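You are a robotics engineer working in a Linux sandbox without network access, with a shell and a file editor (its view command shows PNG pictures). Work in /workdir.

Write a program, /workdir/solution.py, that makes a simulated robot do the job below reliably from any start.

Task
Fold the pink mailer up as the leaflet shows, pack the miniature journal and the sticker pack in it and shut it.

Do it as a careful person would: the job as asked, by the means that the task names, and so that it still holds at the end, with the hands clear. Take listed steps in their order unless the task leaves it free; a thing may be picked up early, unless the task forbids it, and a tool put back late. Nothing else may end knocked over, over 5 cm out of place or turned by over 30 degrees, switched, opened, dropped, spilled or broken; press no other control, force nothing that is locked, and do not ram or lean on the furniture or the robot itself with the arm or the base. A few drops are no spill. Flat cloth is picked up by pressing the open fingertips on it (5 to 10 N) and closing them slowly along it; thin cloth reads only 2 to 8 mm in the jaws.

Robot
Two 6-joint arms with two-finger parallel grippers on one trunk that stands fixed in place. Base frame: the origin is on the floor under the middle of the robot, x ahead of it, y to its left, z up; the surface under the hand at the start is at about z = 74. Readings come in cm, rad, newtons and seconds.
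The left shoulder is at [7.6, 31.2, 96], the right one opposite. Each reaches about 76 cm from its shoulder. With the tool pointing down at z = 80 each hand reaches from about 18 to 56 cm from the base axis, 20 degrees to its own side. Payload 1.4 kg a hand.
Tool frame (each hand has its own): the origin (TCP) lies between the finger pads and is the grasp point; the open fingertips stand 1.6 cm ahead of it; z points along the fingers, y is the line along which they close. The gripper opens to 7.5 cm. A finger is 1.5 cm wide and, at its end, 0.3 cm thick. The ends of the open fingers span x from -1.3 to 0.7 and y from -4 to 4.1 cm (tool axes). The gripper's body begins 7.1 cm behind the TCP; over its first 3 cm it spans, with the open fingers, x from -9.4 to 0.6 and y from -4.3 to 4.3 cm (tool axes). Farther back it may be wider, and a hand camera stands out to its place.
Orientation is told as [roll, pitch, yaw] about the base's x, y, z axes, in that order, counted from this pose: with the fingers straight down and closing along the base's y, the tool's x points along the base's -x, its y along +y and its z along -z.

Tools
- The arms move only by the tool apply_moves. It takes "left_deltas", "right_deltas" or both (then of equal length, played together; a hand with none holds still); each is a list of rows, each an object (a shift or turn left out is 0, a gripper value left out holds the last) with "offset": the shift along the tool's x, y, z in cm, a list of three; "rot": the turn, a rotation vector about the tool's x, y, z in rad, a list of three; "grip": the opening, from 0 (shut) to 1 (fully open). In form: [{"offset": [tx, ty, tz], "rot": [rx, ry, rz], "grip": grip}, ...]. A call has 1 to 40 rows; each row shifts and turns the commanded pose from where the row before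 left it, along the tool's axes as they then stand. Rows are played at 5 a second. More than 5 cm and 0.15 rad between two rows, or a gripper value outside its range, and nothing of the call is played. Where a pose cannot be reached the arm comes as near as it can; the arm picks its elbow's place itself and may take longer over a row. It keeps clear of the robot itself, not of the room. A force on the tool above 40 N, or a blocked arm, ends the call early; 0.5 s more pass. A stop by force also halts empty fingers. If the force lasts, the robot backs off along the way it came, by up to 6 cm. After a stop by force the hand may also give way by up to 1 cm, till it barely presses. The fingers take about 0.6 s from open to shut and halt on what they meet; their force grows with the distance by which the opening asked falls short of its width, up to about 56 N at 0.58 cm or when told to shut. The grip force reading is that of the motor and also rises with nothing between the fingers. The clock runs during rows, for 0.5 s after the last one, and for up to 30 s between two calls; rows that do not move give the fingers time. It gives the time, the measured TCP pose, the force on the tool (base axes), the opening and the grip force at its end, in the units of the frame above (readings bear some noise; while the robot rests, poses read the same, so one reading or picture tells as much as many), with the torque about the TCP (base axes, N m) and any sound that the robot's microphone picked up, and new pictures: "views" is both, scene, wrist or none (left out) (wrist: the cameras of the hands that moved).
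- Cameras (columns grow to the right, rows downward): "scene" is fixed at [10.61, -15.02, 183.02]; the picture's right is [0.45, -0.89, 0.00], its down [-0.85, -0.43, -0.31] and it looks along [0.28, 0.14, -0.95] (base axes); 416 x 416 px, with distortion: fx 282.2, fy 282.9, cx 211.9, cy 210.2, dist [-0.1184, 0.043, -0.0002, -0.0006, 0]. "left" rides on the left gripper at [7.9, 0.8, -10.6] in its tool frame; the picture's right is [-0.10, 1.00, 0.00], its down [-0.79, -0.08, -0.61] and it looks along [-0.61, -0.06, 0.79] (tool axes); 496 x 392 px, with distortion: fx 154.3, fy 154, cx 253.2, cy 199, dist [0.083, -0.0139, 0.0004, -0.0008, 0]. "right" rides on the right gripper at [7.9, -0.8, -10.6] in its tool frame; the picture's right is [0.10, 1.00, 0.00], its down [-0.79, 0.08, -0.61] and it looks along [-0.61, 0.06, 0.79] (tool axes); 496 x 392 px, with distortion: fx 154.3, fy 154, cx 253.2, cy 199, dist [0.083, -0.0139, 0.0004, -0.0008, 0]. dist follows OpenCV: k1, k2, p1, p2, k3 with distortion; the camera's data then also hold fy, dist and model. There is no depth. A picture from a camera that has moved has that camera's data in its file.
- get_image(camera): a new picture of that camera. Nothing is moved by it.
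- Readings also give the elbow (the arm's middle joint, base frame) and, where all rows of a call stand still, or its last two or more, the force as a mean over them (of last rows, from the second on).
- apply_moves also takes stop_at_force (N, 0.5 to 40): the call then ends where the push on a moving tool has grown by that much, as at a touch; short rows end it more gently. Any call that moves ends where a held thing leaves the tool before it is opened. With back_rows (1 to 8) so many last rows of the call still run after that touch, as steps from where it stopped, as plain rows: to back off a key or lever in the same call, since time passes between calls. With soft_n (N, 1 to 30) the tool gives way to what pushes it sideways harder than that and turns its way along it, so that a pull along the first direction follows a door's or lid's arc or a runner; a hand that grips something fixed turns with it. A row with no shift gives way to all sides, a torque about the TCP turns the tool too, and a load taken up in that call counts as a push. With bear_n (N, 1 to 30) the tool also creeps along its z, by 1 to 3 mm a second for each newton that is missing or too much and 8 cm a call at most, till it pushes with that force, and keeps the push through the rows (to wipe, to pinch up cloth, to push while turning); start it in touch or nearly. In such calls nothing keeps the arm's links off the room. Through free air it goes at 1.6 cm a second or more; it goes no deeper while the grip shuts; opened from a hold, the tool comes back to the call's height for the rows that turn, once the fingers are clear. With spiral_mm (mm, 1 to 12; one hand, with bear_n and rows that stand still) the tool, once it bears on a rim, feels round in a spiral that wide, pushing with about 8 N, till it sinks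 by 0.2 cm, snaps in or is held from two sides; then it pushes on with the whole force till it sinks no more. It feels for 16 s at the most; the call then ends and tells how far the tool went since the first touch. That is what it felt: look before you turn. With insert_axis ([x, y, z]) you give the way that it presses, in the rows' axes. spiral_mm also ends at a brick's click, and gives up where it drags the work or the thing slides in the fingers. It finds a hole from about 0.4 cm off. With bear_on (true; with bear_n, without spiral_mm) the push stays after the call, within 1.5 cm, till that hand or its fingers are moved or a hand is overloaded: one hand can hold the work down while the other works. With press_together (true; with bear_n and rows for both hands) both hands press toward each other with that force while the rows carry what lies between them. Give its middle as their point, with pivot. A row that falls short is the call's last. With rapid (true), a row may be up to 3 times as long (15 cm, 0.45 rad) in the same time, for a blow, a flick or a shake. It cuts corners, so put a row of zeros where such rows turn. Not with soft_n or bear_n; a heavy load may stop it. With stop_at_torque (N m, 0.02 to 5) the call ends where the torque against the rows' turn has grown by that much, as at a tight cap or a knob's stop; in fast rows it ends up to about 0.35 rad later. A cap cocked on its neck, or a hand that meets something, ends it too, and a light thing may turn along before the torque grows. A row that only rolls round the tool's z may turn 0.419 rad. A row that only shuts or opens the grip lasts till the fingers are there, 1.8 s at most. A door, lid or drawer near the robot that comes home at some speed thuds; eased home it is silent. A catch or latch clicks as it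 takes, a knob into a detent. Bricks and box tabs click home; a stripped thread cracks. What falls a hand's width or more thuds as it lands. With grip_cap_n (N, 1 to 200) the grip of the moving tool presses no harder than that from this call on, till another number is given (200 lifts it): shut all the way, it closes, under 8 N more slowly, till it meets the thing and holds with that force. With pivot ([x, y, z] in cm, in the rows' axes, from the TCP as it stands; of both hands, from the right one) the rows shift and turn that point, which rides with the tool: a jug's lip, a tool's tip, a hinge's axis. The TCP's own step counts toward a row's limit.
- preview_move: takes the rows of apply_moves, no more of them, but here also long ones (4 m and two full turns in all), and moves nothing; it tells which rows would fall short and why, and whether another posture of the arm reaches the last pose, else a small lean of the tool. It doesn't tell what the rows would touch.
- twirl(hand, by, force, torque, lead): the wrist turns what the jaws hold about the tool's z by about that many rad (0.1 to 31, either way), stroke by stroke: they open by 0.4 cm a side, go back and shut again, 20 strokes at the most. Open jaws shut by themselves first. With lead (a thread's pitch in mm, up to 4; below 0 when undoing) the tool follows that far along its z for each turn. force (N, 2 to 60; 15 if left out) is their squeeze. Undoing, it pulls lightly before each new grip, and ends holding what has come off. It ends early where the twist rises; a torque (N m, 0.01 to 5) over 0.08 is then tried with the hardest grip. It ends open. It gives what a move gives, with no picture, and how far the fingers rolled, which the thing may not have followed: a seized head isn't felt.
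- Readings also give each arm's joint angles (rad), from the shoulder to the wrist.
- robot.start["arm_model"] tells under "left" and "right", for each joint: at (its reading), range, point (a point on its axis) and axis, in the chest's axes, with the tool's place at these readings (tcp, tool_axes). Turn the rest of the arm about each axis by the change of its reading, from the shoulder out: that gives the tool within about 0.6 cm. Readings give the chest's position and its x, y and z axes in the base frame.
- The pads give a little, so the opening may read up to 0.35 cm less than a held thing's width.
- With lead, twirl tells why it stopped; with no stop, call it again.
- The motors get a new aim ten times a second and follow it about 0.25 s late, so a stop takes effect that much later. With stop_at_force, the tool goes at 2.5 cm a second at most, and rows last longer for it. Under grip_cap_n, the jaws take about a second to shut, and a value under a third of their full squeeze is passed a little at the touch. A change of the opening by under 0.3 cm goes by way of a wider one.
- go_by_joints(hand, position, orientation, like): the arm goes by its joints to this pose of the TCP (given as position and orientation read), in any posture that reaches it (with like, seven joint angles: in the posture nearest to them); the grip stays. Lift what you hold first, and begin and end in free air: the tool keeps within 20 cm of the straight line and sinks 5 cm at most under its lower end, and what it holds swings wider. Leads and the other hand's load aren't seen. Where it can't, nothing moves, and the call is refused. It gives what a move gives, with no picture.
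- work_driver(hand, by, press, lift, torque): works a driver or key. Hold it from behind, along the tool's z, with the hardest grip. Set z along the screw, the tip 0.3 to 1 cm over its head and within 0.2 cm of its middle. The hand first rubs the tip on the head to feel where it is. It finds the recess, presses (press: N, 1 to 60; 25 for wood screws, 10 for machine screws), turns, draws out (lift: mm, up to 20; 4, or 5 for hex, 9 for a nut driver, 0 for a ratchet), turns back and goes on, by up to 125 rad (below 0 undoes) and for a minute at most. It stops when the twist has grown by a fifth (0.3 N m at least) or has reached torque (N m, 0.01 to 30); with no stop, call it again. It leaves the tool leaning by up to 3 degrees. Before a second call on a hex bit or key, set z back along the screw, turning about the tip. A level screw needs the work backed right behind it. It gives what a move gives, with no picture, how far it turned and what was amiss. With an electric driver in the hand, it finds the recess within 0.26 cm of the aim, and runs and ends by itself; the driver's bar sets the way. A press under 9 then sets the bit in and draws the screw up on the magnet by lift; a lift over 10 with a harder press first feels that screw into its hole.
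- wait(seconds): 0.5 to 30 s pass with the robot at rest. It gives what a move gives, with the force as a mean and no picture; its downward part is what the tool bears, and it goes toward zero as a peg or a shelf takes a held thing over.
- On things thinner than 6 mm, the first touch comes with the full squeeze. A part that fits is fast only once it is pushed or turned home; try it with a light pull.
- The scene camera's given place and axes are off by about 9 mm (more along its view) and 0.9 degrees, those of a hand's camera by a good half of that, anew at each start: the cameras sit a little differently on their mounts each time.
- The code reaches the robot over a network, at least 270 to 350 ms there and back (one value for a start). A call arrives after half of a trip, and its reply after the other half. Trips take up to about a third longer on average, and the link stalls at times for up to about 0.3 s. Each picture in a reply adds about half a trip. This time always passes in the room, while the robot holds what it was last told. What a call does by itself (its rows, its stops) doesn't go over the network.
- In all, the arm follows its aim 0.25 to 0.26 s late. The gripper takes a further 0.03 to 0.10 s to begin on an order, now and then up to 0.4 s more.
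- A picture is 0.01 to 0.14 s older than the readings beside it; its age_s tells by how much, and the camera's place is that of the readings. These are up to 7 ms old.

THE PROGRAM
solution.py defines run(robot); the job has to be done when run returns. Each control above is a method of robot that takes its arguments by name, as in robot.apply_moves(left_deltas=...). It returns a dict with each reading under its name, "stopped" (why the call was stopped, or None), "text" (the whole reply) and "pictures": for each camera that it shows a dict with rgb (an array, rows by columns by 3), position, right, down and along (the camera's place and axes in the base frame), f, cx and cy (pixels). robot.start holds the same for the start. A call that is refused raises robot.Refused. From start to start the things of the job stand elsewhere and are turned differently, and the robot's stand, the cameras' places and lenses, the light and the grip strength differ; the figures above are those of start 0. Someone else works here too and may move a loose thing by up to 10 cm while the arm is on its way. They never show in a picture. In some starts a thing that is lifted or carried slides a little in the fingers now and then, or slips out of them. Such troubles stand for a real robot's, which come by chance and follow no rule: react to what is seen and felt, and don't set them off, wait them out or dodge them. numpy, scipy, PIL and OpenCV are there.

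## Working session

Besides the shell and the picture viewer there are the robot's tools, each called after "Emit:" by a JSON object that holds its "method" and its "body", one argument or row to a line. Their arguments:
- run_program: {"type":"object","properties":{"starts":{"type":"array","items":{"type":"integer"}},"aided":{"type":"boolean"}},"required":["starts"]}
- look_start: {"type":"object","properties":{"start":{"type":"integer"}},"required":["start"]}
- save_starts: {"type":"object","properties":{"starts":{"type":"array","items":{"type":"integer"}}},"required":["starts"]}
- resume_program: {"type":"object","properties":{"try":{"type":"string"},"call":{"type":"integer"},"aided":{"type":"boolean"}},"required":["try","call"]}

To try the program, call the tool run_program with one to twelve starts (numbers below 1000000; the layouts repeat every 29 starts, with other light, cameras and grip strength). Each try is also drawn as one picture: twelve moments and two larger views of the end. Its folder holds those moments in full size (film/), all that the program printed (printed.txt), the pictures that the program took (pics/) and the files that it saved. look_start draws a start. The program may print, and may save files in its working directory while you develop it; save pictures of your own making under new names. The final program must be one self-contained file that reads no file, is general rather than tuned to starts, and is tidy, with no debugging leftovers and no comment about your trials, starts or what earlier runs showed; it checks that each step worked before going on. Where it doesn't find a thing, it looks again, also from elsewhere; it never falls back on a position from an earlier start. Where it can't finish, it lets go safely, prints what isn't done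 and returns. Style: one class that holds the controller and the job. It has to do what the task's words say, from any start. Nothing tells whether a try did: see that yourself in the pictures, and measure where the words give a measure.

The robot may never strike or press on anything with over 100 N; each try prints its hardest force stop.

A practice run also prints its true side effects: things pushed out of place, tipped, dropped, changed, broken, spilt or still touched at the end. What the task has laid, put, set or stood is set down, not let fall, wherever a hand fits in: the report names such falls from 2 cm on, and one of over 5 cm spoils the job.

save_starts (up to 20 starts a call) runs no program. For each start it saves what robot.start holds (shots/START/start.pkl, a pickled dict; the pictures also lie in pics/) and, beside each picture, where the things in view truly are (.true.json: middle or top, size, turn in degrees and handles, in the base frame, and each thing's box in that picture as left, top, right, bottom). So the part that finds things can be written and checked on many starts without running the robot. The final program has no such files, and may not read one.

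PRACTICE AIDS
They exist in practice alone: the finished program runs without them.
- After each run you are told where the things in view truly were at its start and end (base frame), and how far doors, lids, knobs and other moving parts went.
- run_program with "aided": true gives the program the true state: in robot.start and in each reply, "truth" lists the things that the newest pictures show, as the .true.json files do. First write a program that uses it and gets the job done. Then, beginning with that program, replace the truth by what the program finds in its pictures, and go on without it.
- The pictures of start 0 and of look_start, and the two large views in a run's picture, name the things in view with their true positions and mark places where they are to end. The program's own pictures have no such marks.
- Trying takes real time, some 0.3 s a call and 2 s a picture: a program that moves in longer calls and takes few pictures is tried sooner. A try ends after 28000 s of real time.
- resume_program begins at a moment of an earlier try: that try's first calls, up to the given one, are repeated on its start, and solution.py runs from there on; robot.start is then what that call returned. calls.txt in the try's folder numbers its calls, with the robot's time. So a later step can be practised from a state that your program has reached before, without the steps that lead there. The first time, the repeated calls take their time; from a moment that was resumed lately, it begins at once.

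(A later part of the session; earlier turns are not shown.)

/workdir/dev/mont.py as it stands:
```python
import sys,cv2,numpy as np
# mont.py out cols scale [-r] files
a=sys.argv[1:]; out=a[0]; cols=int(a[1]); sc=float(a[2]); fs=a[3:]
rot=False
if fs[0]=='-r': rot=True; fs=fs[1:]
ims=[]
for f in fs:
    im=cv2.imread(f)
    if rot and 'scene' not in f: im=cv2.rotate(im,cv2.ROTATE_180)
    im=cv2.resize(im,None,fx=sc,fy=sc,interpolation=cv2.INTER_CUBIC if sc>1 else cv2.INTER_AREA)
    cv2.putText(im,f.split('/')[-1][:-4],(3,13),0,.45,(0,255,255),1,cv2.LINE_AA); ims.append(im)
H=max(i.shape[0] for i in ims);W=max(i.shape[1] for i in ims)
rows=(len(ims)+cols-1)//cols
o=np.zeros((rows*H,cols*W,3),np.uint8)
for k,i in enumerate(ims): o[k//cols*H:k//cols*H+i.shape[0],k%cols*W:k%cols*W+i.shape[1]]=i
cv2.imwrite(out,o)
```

View /workdir/view/a.png

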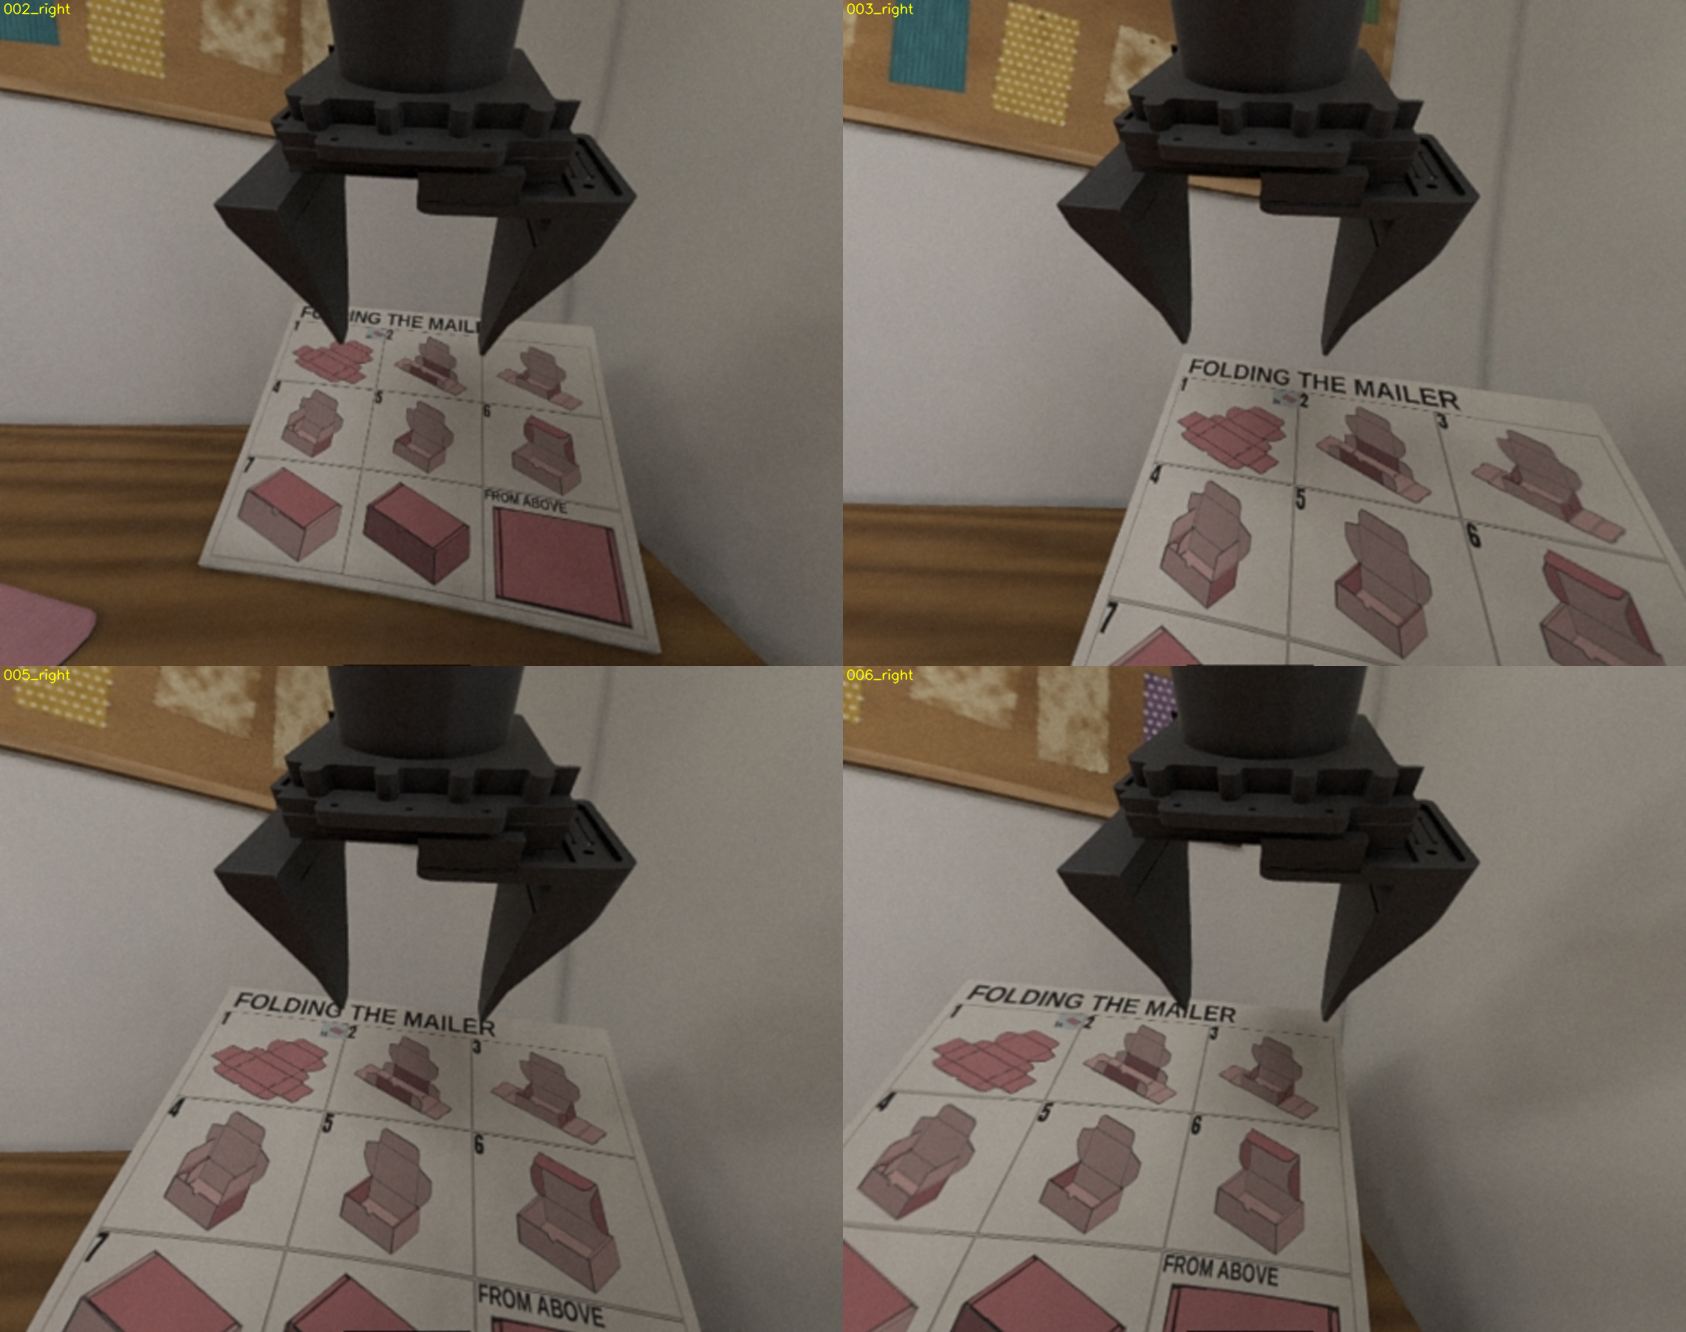

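View /workdir/view/a.png

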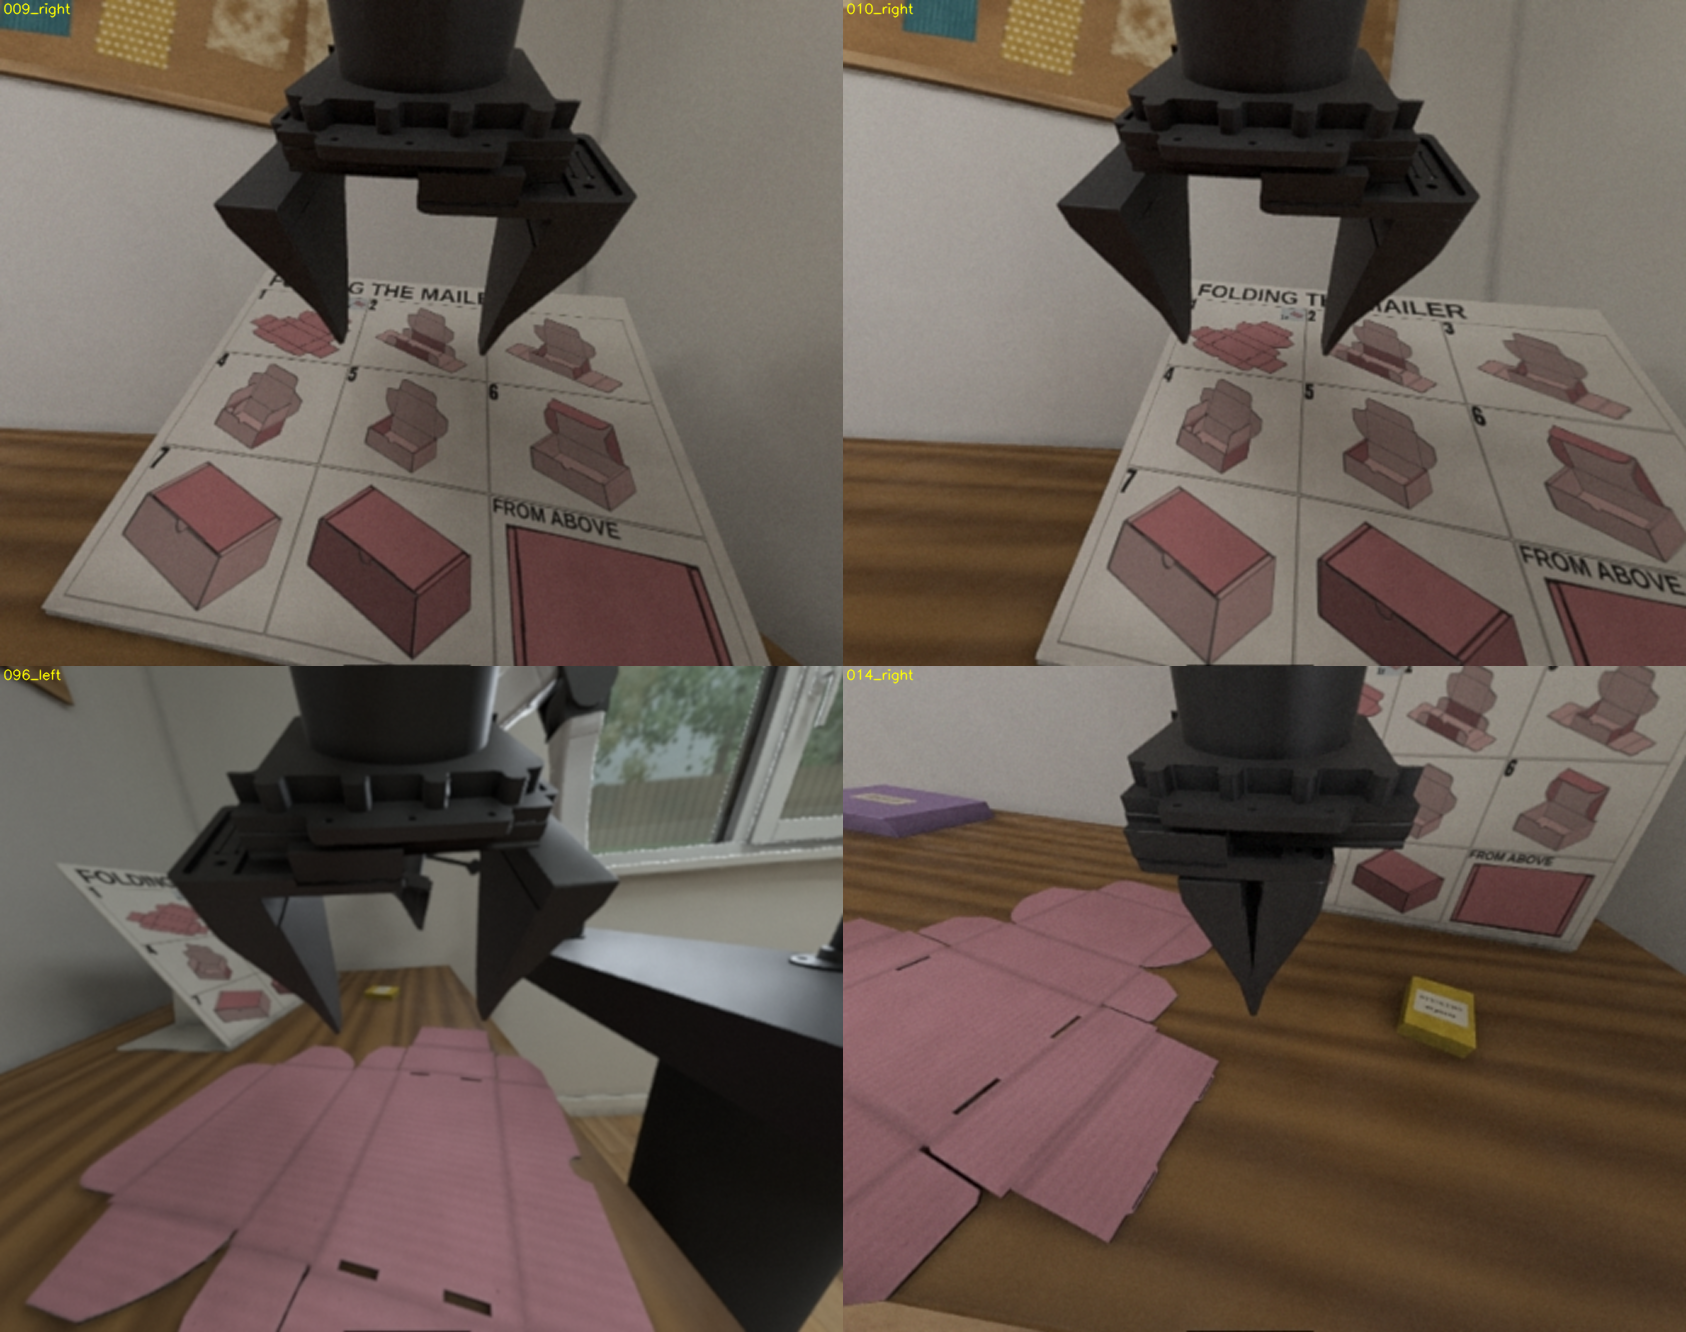

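```bash
cd /workdir; cat > dev/lib0.py <<'E'
import numpy as np, pickle, time, cv2
from scipy.spatial.transform import Rotation as Rot
np.set_printoptions(precision=3,suppress=True,linewidth=200)
R0=np.diag([-1.,1,-1]); HANDS=('left','right'); J=[0,1,3,4,5,6]
def ori(r,p,y): return Rot.from_euler('xyz',[r,p,y]).as_matrix()@R0
def rv2m(v): return cv2.Rodrigues(np.asarray(v,float))[0]
def m2rv(R): return Rot.from_matrix(R).as_rotvec()
class Arm:
    def __init__(s,m,chest):
        s.at=np.array(m['at'])[J]; s.rng=np.array(m['range'])[J]
        s.pt=np.array(m['point'])[J]+chest; s.ax=np.array(m['axis'])[J]; s.ax/=np.linalg.norm(s.ax,axis=1)[:,None]
        s.tcp=np.array(m['tcp'])+chest; s.R=Rot.from_matrix(np.array(m['tool_axes']).T).as_matrix()
    def fk(s,q,jac=False):
        R=np.eye(3);t=np.zeros(3);A=[];P=[]
        for i in range(6):
            A.append(R@s.ax[i]);P.append(R@s.pt[i]+t)
            Ri=rv2m(s.ax[i]*(q[i]-s.at[i]))
            t=t+R@(s.pt[i]-Ri@s.pt[i]);R=R@Ri
        p=R@s.tcp+t
        if not jac: return p,R@s.R
        A=np.array(A);return p,R@s.R,np.vstack([np.cross(A,p-np.array(P)).T,A.T])
    def ik(s,p,R,q):
        q=np.array(q,float)
        for i in range(40):
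            p1,R1,Jm=s.fk(q,True); e=np.r_[p-p1,20*m2rv(R@R1.T)]
            if np.abs(e).max()<1e-4: break
            Jm[3:]*=20; d=np.linalg.solve(Jm.T@Jm+.01*np.eye(6),Jm.T@e); q+=d/max(1,np.abs(d).max()/.4)
        return q,(np.abs(e).max()<1e-2 and (q>s.rng[:,0]+.04).all() and (q<s.rng[:,1]-.04).all())
class Bot:
    def __init__(s,robot):
        s.robot=robot; s.r=robot.start; s.log=[]; s.f=open('log.txt','w')
        s.arm={h:Arm(s.r['arm_model'][h],np.array([0,0,96.])) for h in HANDS}
        s.cmd={h:s.pose(h) for h in HANDS}; s.qc={h:s.q(h) for h in HANDS}
        s.log.append(dict(r=s.r,cmd=dict(s.cmd)))
    def say(s,*a): print(*a,file=s.f,flush=True)
    def pose(s,h): return np.array(s.r[h+'_position']),ori(*s.r[h+'_orientation'])
    def q(s,h): return np.array(s.r[h+'_joint angles'])[J]
    def F(s,h): return np.array(s.r[h+'_contact_force'])
    def play(s,paths,grip=None,views='none',**k):
        a={}
        for h,P in paths.items():
            p0,Ra=s.cmd[h];rows=[]
            for p,R in P:
                rows.append(dict(offset=(Ra.T@(p-p0)).tolist(),rot=m2rv(Ra.T@R).tolist())); p0,Ra=p,R
            if grip is not None: rows[0]['grip']=grip
            a[h+'_deltas']=rows; s.cmd[h]=(p0,Ra); s.qc[h]=s.arm[h].ik(p0,Ra,s.qc[h])[0]
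        s.r=s.robot.apply_moves(**a,views=views,**k)
        s.log.append(dict(r=s.r,cmd=dict(s.cmd),paths=paths))
        if s.r['stopped']: s.say('STOP',s.r['stopped'])
        for l in s.r['text'].split('\n'):
            if not l.startswith(('time','left_','right_','chest','left joints','right joints')): s.say('TEXT',l)
        return s.r
    def gojoint(s,T,**k):
        Q={}
        for h,(p,R) in T.items():
            q,ok=s.arm[h].ik(np.array(p,float),R,s.qc[h]); assert ok,(h,p,q); Q[h]=q
        for n in range(2,80):
            P={h:[s.arm[h].fk(s.qc[h]+(q-s.qc[h])*i/n) for i in range(n+1)] for h,q in Q.items()}
            if all(np.linalg.norm(a[0]-b[0])<4 and np.linalg.norm(m2rv(a[1].T@b[1]))<.14 for L in P.values() for a,b in zip(L,L[1:])): break
        return s.play({h:L[1:]+L[-1:] for h,L in P.items()},**k)
    def go(s,T,step=3,**k):
        n=1
        for h,(p,R) in T.items(): n=int(max(n,np.ceil(np.linalg.norm(p-s.cmd[h][0])/step),np.ceil(np.linalg.norm(m2rv(s.cmd[h][1].T@R))/.13)))
        return s.play({h:[(s.cmd[h][0]+(p-s.cmd[h][0])*i/n,s.cmd[h][1]@rv2m(m2rv(s.cmd[h][1].T@R)*i/n)) for i in range(1,n+1)] for h,(p,R) in T.items()},**k)
    def save(s): pickle.dump(s.log,open('log.pkl','wb'))
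E
cat > solution.py <<'E'
import sys; sys.path.insert(0,'/workdir/dev')
from lib0 import *
def run(robot):
    b=Bot(robot); rng=np.random.default_rng(1)
    m=[t for t in robot.start['truth'] if t['name']=='pink mailer'][0]; c=np.array(m['centre'])
    try:
        park={'left':(np.array([28,45,100.]),ori(0,-.2,0)),'right':(np.array([28,-40,100.]),ori(0,-.2,0))}
        b.gojoint(park,views='both')
        for g in (0,.25,.5,.75,1): b.play({h:[b.cmd[h]]*4 for h in HANDS},grip=g,views='wrist')
        for h,sg in (('left',1),('right',-1)):
            k=0
            while k<30:
                p=np.array([rng.uniform(-8,14)+c[0],rng.uniform(-8,22)*sg+c[1],rng.uniform(81,92)])
                az=np.arctan2(p[1]-30*sg,p[0]-6)
                R=rv2m([0,0,az])@rv2m([rng.uniform(-.5,.5),rng.uniform(-.8,.4),0])@rv2m([0,0,rng.uniform(-1.3,1.3)])@R0
                q,ok=b.arm[h].ik(p,R,b.qc[h])
                if not ok or q[2]<.5: continue
                cam=p+R@[7.9,0,-10.6]; d=R@[-.3,0,.95]; hit=cam+d*(74-cam[2])/d[2]
                if np.linalg.norm(hit-c-[5,0,0])>13: continue
                if min(b.arm[h].fk(b.qc[h]+(q-b.qc[h])*u)[0][2] for u in np.linspace(0,1,10))<79: continue
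                b.gojoint({h:(p,R)},views='wrist',grip=0); k+=1
            b.gojoint({h:park[h]})
    finally: b.save()
E
```

```text
(no output)
```

Emit:
{"method": "run_program", "body": {
  "starts": [14,28,44],
  "aided": true
}}

```text
start 14: the program ran to its end; ended at 213 s after 68 calls; force stops 0; side effects: none; picture: runs/005_start14/film.png
truly, at the start (base frame, cm): pink mailer middle [37.7, 7.0, 74.1], turned -105.0 degrees; miniature journal middle [35.8, 38.8, 74.9], turned 61.0 degrees; pink mailer inside top [38.1, 6.9, 74.3], turned -105.0 degrees; sticker pack middle [45.1, -34.1, 74.8], turned -111.0 degrees; pink mailer left inner wall middle [42.9, 25.6, 74.1], turned to 0.0 degrees (shut 90.0, open 0.0); leaflet middle [72.3, -34.8, 87.3], turned -101.0 degrees; pink mailer left front ear middle [32.5, 21.0, 74.1], turned to -0.0 degrees (shut 90.0, open 0.0); pink mailer left wall top middle [42.0, 22.5, 74.1], turned to 0.0 degrees (shut 90.0, open 0.0); pink mailer right inner wall middle [32.6, -11.6, 74.1], turned to 0.0 degrees (shut 90.0, open 0.0); pink mailer left outer wall middle [41.1, 19.3, 74.1], turned to -0.0 degrees (shut 90.0, open 0.0)
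truly, at the end (base frame, cm): pink mailer middle [37.7, 7.0, 74.1], turned -105.0 degrees; miniature journal middle [35.8, 38.8, 74.9], turned 61.0 degrees; pink mailer inside top [38.1, 6.9, 74.3], turned -105.0 degrees; sticker pack middle [45.1, -34.1, 74.8], turned -111.0 degrees; pink mailer left inner wall middle [42.9, 25.6, 74.1], turned to 0.0 degrees (shut 90.0, open 0.0); pink mailer left front ear middle [32.5, 21.0, 74.1], turned to -0.0 degrees (shut 90.0, open 0.0); pink mailer left wall top middle [42.0, 22.5, 74.1], turned to 0.0 degrees (shut 90.0, open 0.0); pink mailer right inner wall middle [32.6, -11.6, 74.1], turned to 0.0 degrees (shut 90.0, open 0.0); pink mailer left outer wall middle [41.1, 19.3, 74.1], turned to -0.0 degrees (shut 90.0, open 0.0); pink mailer right wall top middle [33.5, -8.5, 74.1], turned to 0.0 degrees (shut 90.0, open 0.0); pink mailer right outer wall middle [34.3, -5.4, 74.1], turned to -0.0 degrees (shut 90.0, open 0.0); pink mailer right back ear middle [42.9, -7.0, 74.1], turned to 0.0 degrees (shut 90.0, open 0.0); pink mailer left back ear middle [49.4, 16.3, 74.1], turned to 0.0 degrees (shut 90.0, open 0.0); pink mailer front wall middle [29.2, 9.3, 74.1], turned to 0.0 degrees (shut 90.0, open 0.0)
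truly, parts that move: pink mailer left inner wall turns from 90 (shut) to 0 (open) degrees: 0 at the start, 0 to 0 on the way, 0 at the end; pink mailer left front ear turns from 90 (shut) to 0 (open) degrees: -0 at the start, -0 to -0 on the way, -0 at the end; pink mailer left wall top turns from 90 (shut) to 0 (open) degrees: 0 at the start, 0 to 0 on the way, 0 at the end; pink mailer right inner wall turns from 90 (shut) to 0 (open) degrees: 0 at the start, 0 to 0 on the way, 0 at the end; pink mailer left outer wall turns from 90 (shut) to 0 (open) degrees: -0 at the start, -0 to -0 on the way, -0 at the end; pink mailer right wall top turns from 90 (shut) to 0 (open) degrees: 0 at the start, 0 to 0 on the way, 0 at the end; pink mailer right outer wall turns from 90 (shut) to 0 (open) degrees: -0 at the start, -0 to -0 on the way, -0 at the end; pink mailer front wall turns from 90 (shut) to 0 (open) degrees: 0 at the start, 0 to 0 on the way, 0 at the end

start 28: the program ran to its end; ended at 206 s after 68 calls; force stops 0; side effects: none; picture: runs/005_start28/film.png
truly, at the start (base frame, cm): pink mailer middle [44.7, 1.8, 74.1], turned -83.0 degrees; miniature journal middle [44.5, 45.1, 74.9], turned -84.0 degrees; pink mailer inside top [45.1, 1.8, 74.3], turned -83.0 degrees; sticker pack middle [32.1, -39.2, 74.8], turned -132.0 degrees; pink mailer right front ear middle [37.4, -11.2, 74.1], turned to -0.0 degrees (shut 90.0, open 0.0); pink mailer front wall middle [35.9, 0.8, 74.1], turned to 0.0 degrees (shut 90.0, open 0.0); pink mailer right outer wall middle [46.2, -10.9, 74.1], turned to -0.0 degrees (shut 90.0, open 0.0); pink mailer right wall top middle [46.5, -14.2, 74.1], turned to 0.0 degrees (shut 90.0,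 open 0.0); pink mailer right inner wall middle [46.9, -17.4, 74.1], turned to 0.0 degrees (shut 90.0, open 0.0); pink mailer right back ear middle [54.7, -9.2, 74.1], turned to 0.0 degrees (shut 90.0, open 0.0); pink mailer left front ear middle [34.6, 12.8, 74.1], turned to -0.0 degrees (shut 90.0, open 0.0); pink mailer back wall middle [53.5, 2.8, 74.1], turned to -0.0 degrees (shut 90.0, open 0.0); pink mailer left outer wall middle [43.2, 14.5, 74.1], turned to -0.0 degrees (shut 90.0, open 0.0); pink mailer left wall top middle [42.9, 17.8, 74.1], turned to 0.0 degrees (shut 90.0, open 0.0); pink mailer left inner wall middle [42.5, 21.0, 74.1], turned to 0.0 degrees (shut 90.0, open 0.0); pink mailer right lid wing middle [63.5, -7.0, 74.1], turned to 0.0 degrees (shut 90.0, open 0.0)
truly, at the end (base frame, cm): pink mailer middle [44.7, 1.8, 74.1], turned -83.0 degrees; miniature journal middle [44.5, 45.1, 74.9], turned -84.0 degrees; pink mailer inside top [45.1, 1.8, 74.3], turned -83.0 degrees; sticker pack middle [32.1, -39.2, 74.8], turned -132.0 degrees; pink mailer left inner wall middle [42.5, 21.0, 74.1], turned to 0.0 degrees (shut 90.0, open 0.0); pink mailer right inner wall middle [46.9, -17.4, 74.1], turned to 0.0 degrees (shut 90.0, open 0.0); pink mailer right front ear middle [37.4, -11.2, 74.1], turned to -0.0 degrees (shut 90.0, open 0.0); pink mailer left wall top middle [42.9, 17.8, 74.1], turned to 0.0 degrees (shut 90.0, open 0.0); pink mailer right wall top middle [46.5, -14.2, 74.1], turned to 0.0 degrees (shut 90.0, open 0.0); leaflet middle [67.4, -42.1, 87.3], turned -102.0 degrees; pink mailer left front ear middle [34.6, 12.8, 74.1], turned to -0.0 degrees (shut 90.0, open 0.0); pink mailer right outer wall middle [46.2, -10.9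, 74.1], turned to -0.0 degrees (shut 90.0, open 0.0); pink mailer left outer wall middle [43.2, 14.5, 74.1], turned to -0.0 degrees (shut 90.0, open 0.0)
truly, parts that move: pink mailer right front ear turns from 90 (shut) to 0 (open) degrees: -0 at the start, -0 to -0 on the way, -0 at the end; pink mailer front wall turns from 90 (shut) to 0 (open) degrees: 0 at the start, 0 to 0 on the way, 0 at the end; pink mailer right outer wall turns from 90 (shut) to 0 (open) degrees: -0 at the start, -0 to -0 on the way, -0 at the end; pink mailer right wall top turns from 90 (shut) to 0 (open) degrees: 0 at the start, 0 to 0 on the way, 0 at the end; pink mailer right inner wall turns from 90 (shut) to 0 (open) degrees: 0 at the start, 0 to 0 on the way, 0 at the end; pink mailer right back ear turns from 90 (shut) to 0 (open) degrees: 0 at the start, 0 to 0 on the way, 0 at the end; pink mailer left front ear turns from 90 (shut) to 0 (open) degrees: -0 at the start, -0 to -0 on the way, -0 at the end; pink mailer back wall turns from 90 (shut) to 0 (open) degrees: -0 at the start, -0 to -0 on the way, -0 at the end

start 44: the program ran to its end; ended at 206 s after 68 calls; force stops 0; side effects: none; picture: runs/005_start44/film.png
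truly, at the start (base frame, cm): pink mailer middle [40.4, 8.5, 74.1], turned -101.0 degrees; miniature journal middle [52.4, 36.0, 74.9], turned 58.0 degrees; pink mailer inside top [40.8, 8.5, 74.3], turned -101.0 degrees; sticker pack middle [27.4, -25.3, 74.8], turned 143.0 degrees; pink mailer right front ear middle [29.6, -1.7, 74.1], turned to -0.0 degrees (shut 90.0, open 0.0); pink mailer right wall top middle [37.4, -7.3, 74.1], turned to 0.0 degrees (shut 90.0, open 0.0); pink mailer right outer wall middle [38.0, -4.0, 74.1], turned to -0.0 degrees (shut 90.0, open 0.0); pink mailer right inner wall middle [36.8, -10.4, 74.1], turned to 0.0 degrees (shut 90.0, open 0.0); pink mailer front wall middle [31.7, 10.2, 74.1], turned to 0.0 degrees (shut 90.0, open 0.0); pink mailer right back ear middle [46.7, -5.0, 74.1], turned to 0.0 degrees (shut 90.0, open 0.0); pink mailer back wall middle [49.1, 6.9, 74.1], turned to -0.0 degrees (shut 90.0, open 0.0); pink mailer left front ear middle [34.1, 22.1, 74.1], turned to -0.0 degrees (shut 90.0, open 0.0); pink mailer right lid wing middle [55.7, -5.5, 74.1], turned to 0.0 degrees (shut 90.0, open 0.0); pink mailer left outer wall middle [42.8, 21.1, 74.1], turned to -0.0 degrees (shut 90.0, open 0.0); pink mailer lid middle [57.6, 5.2, 74.1], turned to -0.0 degrees (shut 90.0, open 0.0); pink mailer left wall top middle [43.4, 24.3, 74.1], turned to 0.0 degrees (shut 90.0, open 0.0)
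truly, at the end (base frame, cm): pink mailer middle [40.4, 8.5, 74.1], turned -101.0 degrees; miniature journal middle [52.4, 36.0, 74.9], turned 58.0 degrees; pink mailer inside top [40.8, 8.5, 74.3], turned -101.0 degrees; sticker pack middle [27.4, -25.3, 74.8], turned 143.0 degrees; pink mailer left inner wall middle [44.0, 27.5, 74.1], turned to 0.0 degrees (shut 90.0, open 0.0); pink mailer left front ear middle [34.1, 22.1, 74.1], turned to -0.0 degrees (shut 90.0, open 0.0); pink mailer left wall top middle [43.4, 24.3, 74.1], turned to 0.0 degrees (shut 90.0, open 0.0); pink mailer left outer wall middle [42.8, 21.1, 74.1], turned to -0.0 degrees (shut 90.0, open 0.0); pink mailer right inner wall middle [36.8, -10.4, 74.1], turned to 0.0 degrees (shut 90.0, open 0.0); leaflet middle [66.9, -34.9, 87.3], turned -80.0 degrees; pink mailer right wall top middle [37.4, -7.3, 74.1], turned to 0.0 degrees (shut 90.0, open 0.0); pink mailer left back ear middle [51.2, 18.8, 74.1], turned to 0.0 degrees (shut 90.0, open 0.0); pink mailer front wall middle [31.7, 10.2, 74.1], turned to 0.0 degrees (shut 90.0, open 0.0); pink mailer right outer wall middle [38.0, -4.0, 74.1], turned to -0.0 degrees (shut 90.0, open 0.0)
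truly, parts that move: pink mailer right front ear turns from 90 (shut) to 0 (open) degrees: -0 at the start, -0 to -0 on the way, -0 at the end; pink mailer right wall top turns from 90 (shut) to 0 (open) degrees: 0 at the start, 0 to 0 on the way, 0 at the end; pink mailer right outer wall turns from 90 (shut) to 0 (open) degrees: -0 at the start, -0 to -0 on the way, -0 at the end; pink mailer right inner wall turns from 90 (shut) to 0 (open) degrees: 0 at the start, 0 to 0 on the way, 0 at the end; pink mailer front wall turns from 90 (shut) to 0 (open) degrees: 0 at the start, 0 to 0 on the way, 0 at the end; pink mailer right back ear turns from 90 (shut) to 0 (open) degrees: 0 at the start, 0 to 0 on the way, 0 at the end; pink mailer back wall turns from 90 (shut) to 0 (open) degrees: -0 at the start, -0 to -0 on the way, -0 at the end; pink mailer left front ear turns from 90 (shut) to 0 (open) degrees: -0 at the start, -0 to -0 on the way, -0 at the end
```

```bash
cd /workdir; ls runs; cat runs/00[5-9]*/log.txt | head -20
```

```text
002_start1
004_start14
005_start14
005_start28
005_start44
```

```bash
cd /workdir; cat > dev/an1.py <<'E'
import sys; sys.path.insert(0,'dev')
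from lib0 import *
for run in ['005_start14','005_start28','005_start44']:
    L=pickle.load(open(f'runs/{run}/log.pkl','rb'))
    for h in HANDS:
        A=Arm(L[0]['r']['arm_model'][h],np.array([0,0,96.]))
        E=[];T=[];D=[];FE=[];qp=None
        for l in L:
            r=l['r'];q=np.array(r[h+'_joint angles'])[J];p=np.array(r[h+'_position']);R=ori(*r[h+'_orientation'])
            p1,R1,Jm=A.fk(q,True);FE.append(np.r_[p1-p,m2rv(R1@R.T)])
            qc=A.ik(*l['cmd'][h],q)[0]; qm=A.ik(p,R,q)[0]
            if qp is not None and np.abs(qc-qp).max()>.01:
                E.append(qc-qm);D.append(qc-qp);T.append(-Jm.T@np.r_[np.array(r[h+'_contact_force'])/100,r[h+'_torque']])
            qp=qc
        E,T,D,FE=map(np.array,(E,T,D,FE))
        print(run,h,'fk err',FE.mean(0),FE.std(0))
        k=[np.polyfit(E[:,j],T[:,j],1) for j in range(6)];print(' K',np.array(k).T.ravel(),'res',np.array([np.std(T[:,j]-np.polyval(k[j],E[:,j])) for j in range(6)]))
        k=[np.polyfit(np.sign(D[:,j]),E[:,j],1,w=abs(D[:,j])>.06) for j in range(6)];print(' dead',np.array(k).T.ravel(),'res',np.array([np.std((E[:,j]-np.polyval(k[j],np.sign(D[:,j])))[abs(D[:,j])>.06]) for j in range(6)]))
print(np.c_[D,E*1000][:16].round(2))
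E
python3 dev/an1.py; ls runs/005_start14/pics/*.png | wc -l; python3 dev/mont.py view/a.png 4 1 -r $(ls runs/005_start14/pics/*_left.png | sed -n '3,14p')
```

```text
005_start14 left fk err [-0.004  0.006 -0.006  0.001 -0.     0.   ] [0.022 0.026 0.026 0.001 0.001 0.001]
 K [ 28.367 -23.415 132.217 -67.155  -0.261   4.572   0.061  -0.16   -0.49   -0.438  -0.046  -0.037] res [0.434 0.559 0.864 1.081 0.192 0.197]
 dead [ 0.003  0.021  0.015  0.017  0.016  0.018  0.003 -0.002  0.001 -0.004  0.001  0.002] res [0.004 0.004 0.005 0.006 0.004 0.004]
005_start14 right fk err [-0.012 -0.013 -0.016  0.     0.001 -0.   ] [0.024 0.021 0.029 0.001 0.001 0.001]
 K [ 70.862 -27.539 141.742 -93.568   3.204   6.345   0.283  -0.523   0.023  -0.578  -0.016   0.012] res [0.611 0.72  1.059 1.167 0.286 0.276]
 dead [ 0.004  0.024  0.017  0.018  0.019  0.018 -0.002  0.    -0.003 -0.001  0.001 -0.003] res [0.003 0.008 0.005 0.005 0.005 0.003]
005_start28 left fk err [-0.001 -0.001  0.001  0.    -0.    -0.   ] [0.027 0.027 0.031 0.001 0.001 0.001]
 K [ 28.306 -26.91  124.884 -61.803  -0.049   5.133   0.009  -0.47    0.164  -0.386  -0.042  -0.073] res [0.809 0.755 0.939 1.48  0.313 0.222]
 dead [ 0.002  0.026  0.019  0.019  0.017  0.021 -0.001 -0.001 -0.004  0.001 -0.002  0.   ] res [0.004 0.005 0.006 0.005 0.003 0.004]
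005_start28 right fk err [-0.001 -0.004  0.008 -0.    -0.    -0.   ] [0.023 0.024 0.029 0.001 0.001 0.001]
 K [ 69.227 -22.422 108.559 -65.12    2.723   4.159  -0.132  -0.489  -0.076  -0.61    0.011  -0.011] res [0.662 0.797 1.401 1.373 0.324 0.233]
 dead [ 0.004  0.024  0.017  0.019  0.018  0.02   0.002  0.    -0.004 -0.002  0.001  0.003] res [0.004 0.006 0.009 0.007 0.004 0.005]
005_start44 left fk err [-0.002 -0.006  0.003  0.    -0.    -0.   ] [0.023 0.026 0.026 0.001 0.001 0.001]
 K [ 18.535 -23.193 127.219 -78.356   2.955   6.45    0.157  -0.239   0.223  -0.398  -0.062  -0.03 ] res [0.517 0.76  0.856 1.184 0.211 0.223]
 dead [ 0.003  0.023  0.018  0.016  0.021  0.018  0.001  0.001 -0.004 -0.002  0.     0.001] res [0.004 0.004 0.006 0.007 0.005 0.004]
005_start44 right fk err [ 0.012  0.014 -0.002  0.    -0.     0.   ] [0.022 0.02  0.025 0.001 0.001 0.001]
 K [ 61.428 -24.191 138.871 -83.981   2.874   2.21    0.215  -0.576  -0.251  -0.675  -0.059  -0.002] res [0.755 0.776 1.125 1.355 0.337 0.226]
 dead [ 0.004  0.026  0.017  0.018  0.021  0.018 -0.001 -0.002 -0.001 -0.002 -0.    -0.002] res [0.004 0.007 0.007 0.005 0.005 0.003]
[[ -1.22  -0.49   0.35  -0.03  -0.07  -1.2   -9.13 -16.73  10.42 -12.1  -18.63 -26.29]
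 [  1.02   1.01  -0.77  -0.48  -0.15   0.35  -3.09  18.22 -12.66 -18.91 -14.47  10.41]
 [  0.32  -0.28   0.46  -0.2    0.61   0.28   1.8  -33.61  21.02 -22.98  28.91  17.8 ]
 [ -0.15   0.21  -0.23   0.36  -0.45   0.63  -5.77  24.78 -18.94  17.27 -20.43  17.12]
 [  0.28  -0.09   0.11  -0.27   0.06  -1.79   8.04 -43.96  24.83 -21.24  14.86 -19.11]
 [ -0.33  -0.04   0.17  -0.09  -0.3    1.87  -4.35 -38.93  18.87 -20.12 -22.78  21.45]
 [  0.14   0.19  -0.56   0.62   0.37  -0.92   5.85  18.41  -4.06   5.7   17.32 -18.52]
 [ -0.54  -0.87   1.27  -1.06  -0.62  -0.81  -8.64 -19.44  10.81 -18.45 -28.11 -22.54]
 [  0.85   0.85  -0.74  -0.02   1.09  -0.05  -4.23  20.57 -15.65 -16.32  28.   -17.52]
 [ -0.42  -0.72   0.65  -0.08  -0.51   1.52  -5.94 -28.26  13.52 -15.39 -17.79  19.02]
 [  0.07   0.55  -0.84   0.99   0.05  -1.41   5.32  27.09 -29.22  23.07  18.51 -22.47]
 [  0.04   0.34  -0.4    0.31  -0.09  -0.49   4.87  15.33  -7.26  11.79 -16.82 -21.84]
 [ -0.03  -0.38   0.55  -0.97   0.18   1.15  -5.4  -35.98  23.35 -25.19  16.74  19.86]
 [  0.12  -0.01  -0.2    0.43   0.03  -0.45   6.4  -38.73  -6.94   9.17  18.6  -19.93]
 [ -0.13   0.18  -0.1    0.28  -0.22   0.16  -5.17  26.   -22.4   16.63 -16.78  13.35]
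 [ -0.46  -0.32   0.34  -0.17  -0.42  -0.32   6.9  -29.11   8.2  -12.66 -29.32 -14.2 ]]
76
```

View /workdir/view/a.png

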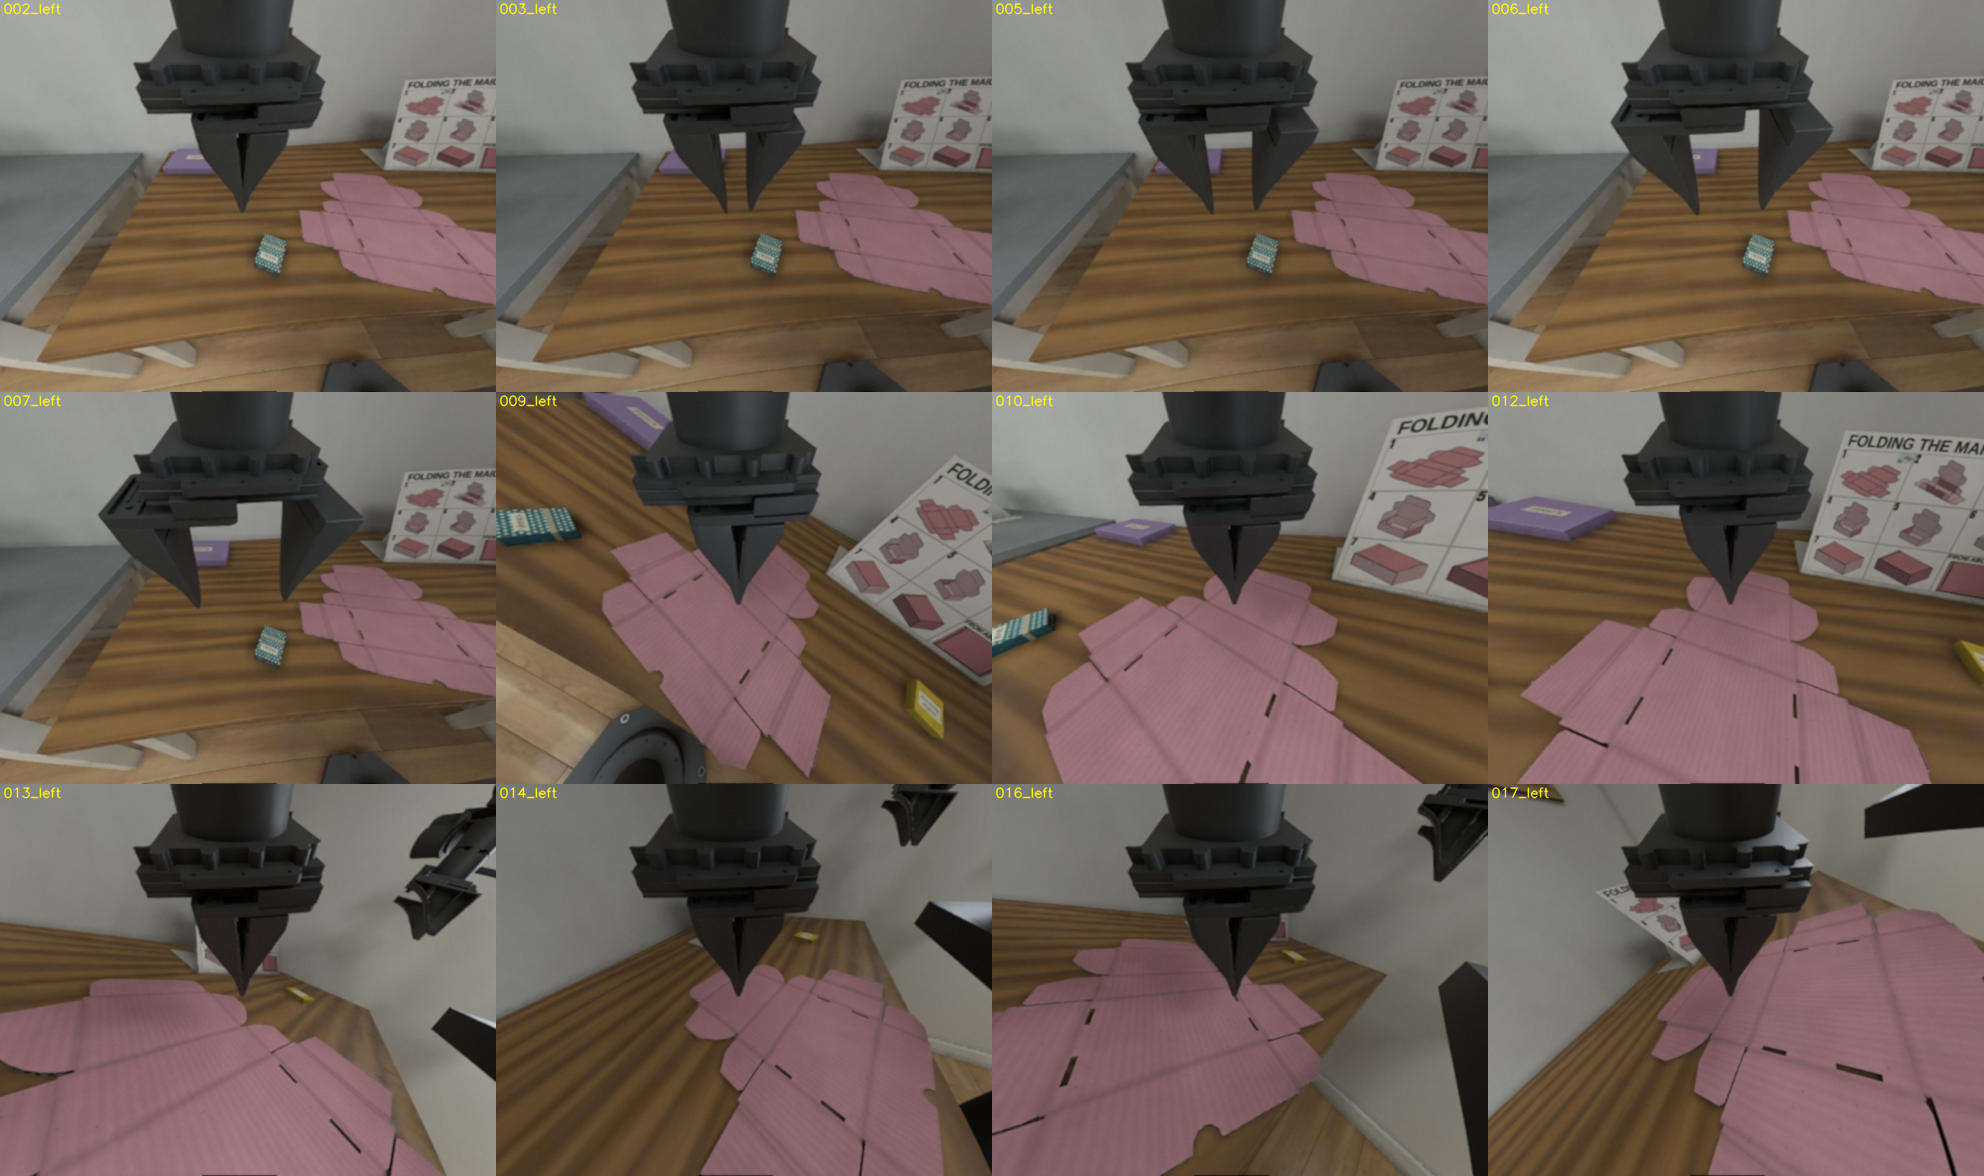

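```bash
cd /workdir; cat > dev/mosaic.py <<'E'
import sys; sys.path.insert(0,'dev')
from lib0 import *
from scipy.optimize import least_squares
from scipy.ndimage import map_coordinates, gaussian_filter
def proj(pic,Rc,tc,P):
    c=(P-tc)@Rc; z=np.maximum(c[...,2],.3); x=c[...,0]/z;y=c[...,1]/z;r2=x*x+y*y;k1,k2,p1,p2,k3=pic['dist']
    ok=(c[...,2]>.5)&(r2<3.6); r2=np.minimum(r2,3.6)
    f=1+k1*r2+k2*r2*r2
    u=pic['f']*(x*f+2*p1*x*y+p2*(r2+2*x*x))+pic['cx'];v=pic['fy']*(y*f+p1*(r2+2*y*y)+2*p2*x*y)+pic['cy']
    H,W=pic['rgb'].shape[:2]
    return np.stack([u,v],-1),ok&(u>2)&(v>2)&(u<W-3)&(v<H-3)
def pink(rgb):
    a=rgb.astype(np.float32)+3; return np.clip(((a[...,2]-a[...,1])/a[...,0]+.22)/.28,0,1)*np.clip(((a[...,0]-a[...,1])/a[...,0]-.08)/.1,0,1)
if __name__=='__main__':
    S=20; X,Y=np.meshgrid(np.arange(-25,25,1/S),np.arange(31,-14,-1/S)); G=np.stack([X,Y,0*X+.2],-1)
    half=[(0,-11.8),(9.5,-11.8),(14.7,-10.5),(14.7,-6.1),(15.7,-5.9),(16.4,-5.5),(22.2,-5.5),(22.2,5.5),(16.4,5.5),(15.7,5.9),(14.7,6.1),(14.7,10.5),(8.7,11.8),(13.4,14),(13.4,19),(11.5,22),(8.7,23),(8.7,27),(7,28.5),(0,28.5)]
    poly=np.array(half+[(-x,y) for x,y in half[::-1]]); T=np.zeros(X.shape,np.float32); cv2.fillPoly(T,[np.c_[(poly[:,0]+25)*S,(31-poly[:,1])*S].round().astype(np.int32)],1)
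    V=[]
    for run in ['005_start14','005_start28','005_start44']:
        L=pickle.load(open(f'runs/{run}/log.pkl','rb')); m=[t for t in L[0]['r']['truth'] if t['name']=='pink mailer'][0]
        Rb=rv2m([0,0,np.radians(m['yaw'])]);tb=np.array(m['centre'][:2]+[74.])
        for h in HANDS:
            P=[l['r']['pictures'][h] for l in L[7:] if h in l['r']['pictures']]
            body=cv2.dilate((np.percentile([p['rgb'].astype(int)[...,0]-p['rgb'][...,1] for p in P],85,axis=0)<16).astype(np.uint8),np.ones((7,7)))
            for p in P: V.append(dict(p=p,R=Rb.T@Rot.from_matrix(np.array([p['right'],p['down'],p['along']]).T).as_matrix(),t=Rb.T@(p['position']-tb),k=pink(p['rgb']),body=body))
    rng=np.random.default_rng(0)
    for it,(sg,sp) in enumerate([(1.2,7),(.5,3),(.25,1.5),(.15,1),(.15,1)]):
        Tb=gaussian_filter(T,sg*S); g=np.hypot(*np.gradient(Tb)); idx=rng.choice(g.size,4000,p=(g**2/(g**2).sum(dtype=float)).ravel().astype(float)/(g**2/(g**2).sum(dtype=float)).ravel().astype(float).sum()); Pp=G.reshape(-1,3)[idx];tv=Tb.ravel()[idx]
        acc=np.zeros(X.shape+(4,));wa=np.zeros(X.shape)+1e-12
        for v in V:
            kb=gaussian_filter(v['k'],sp); uv,ok=proj(v['p'],v['R'],v['t'],Pp); ok&=map_coordinates(cv2.dilate(v['body'],np.ones((int(3*sp),)*2)),uv.T[::-1],order=0)==0
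            def res(x):
                uv,_=proj(v['p'],rv2m(x[:3]/20)@v['R'],v['t']+x[3:],Pp[ok]); return np.r_[map_coordinates(kb,uv.T[::-1],order=1,mode='nearest')-tv[ok],x*.2]
            s=least_squares(res,np.zeros(6),diff_step=None,loss='soft_l1',f_scale=.2,max_nfev=15,jac=lambda x:np.array([(res(x+.02*e)-res(x-.02*e))/.04 for e in np.eye(6)]).T); x=s.x
            v['R']=rv2m(x[:3]/20)@v['R'];v['t']=v['t']+x[3:]
            if it>=1 and np.sqrt(np.mean(s.fun**2))<.25:
                uv,ok=proj(v['p'],v['R'],v['t'],G);uv=uv.astype(np.float32); ok&=cv2.remap(v['body'],uv,None,0)==0
                d=np.linalg.norm(G-v['t'],axis=-1); w=ok*(v['t'][2]/d**2*20)**4
                im=cv2.remap(np.dstack([v['p']['rgb']/np.median(v['p']['rgb'][v['k']>.9][:,0])*200,v['k']]).astype(np.float32),uv,None,1); acc+=im*w[...,None];wa+=w
        if it>=1: M=acc/wa[...,None]; T=M[...,3].astype(np.float32); T[:,1:]=(T[:,1:]+T[:,:0:-1])/2
    pickle.dump(M,open('dev/mosaic.pkl','wb'))
E
time python3 dev/mosaic.py; cat > dev/showmos.py <<'E'
import pickle,cv2,numpy as np
M=pickle.load(open('dev/mosaic.pkl','rb')); M[:,1:]=(M[:,1:]+M[:,:0:-1])/2
im=cv2.resize(M[:,480:,:3].clip(0,255).astype(np.uint8),None,fx=2,fy=2)[...,::-1].copy()
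for x in range(0,25):
  for y in range(-13,31):
    cv2.circle(im,((x+1)*40,(31-y)*40),1,(255,255,255) if x%5 or y%5 else (255,0,0),-1 if x%5 or y%5 else 3)
for x in range(0,25,1): cv2.putText(im,str(x),((x+1)*40-6,14),0,.45,(0,255,255),1)
for y in range(-13,31,1): cv2.putText(im,str(y),(2,(31-y)*40+4),0,.45,(0,255,255),1)
cv2.imwrite('view/a.png',im)
E
python3 dev/showmos.py
```

```text
real	1m53.802s
user	3m29.086s
sys	0m3.372s
```

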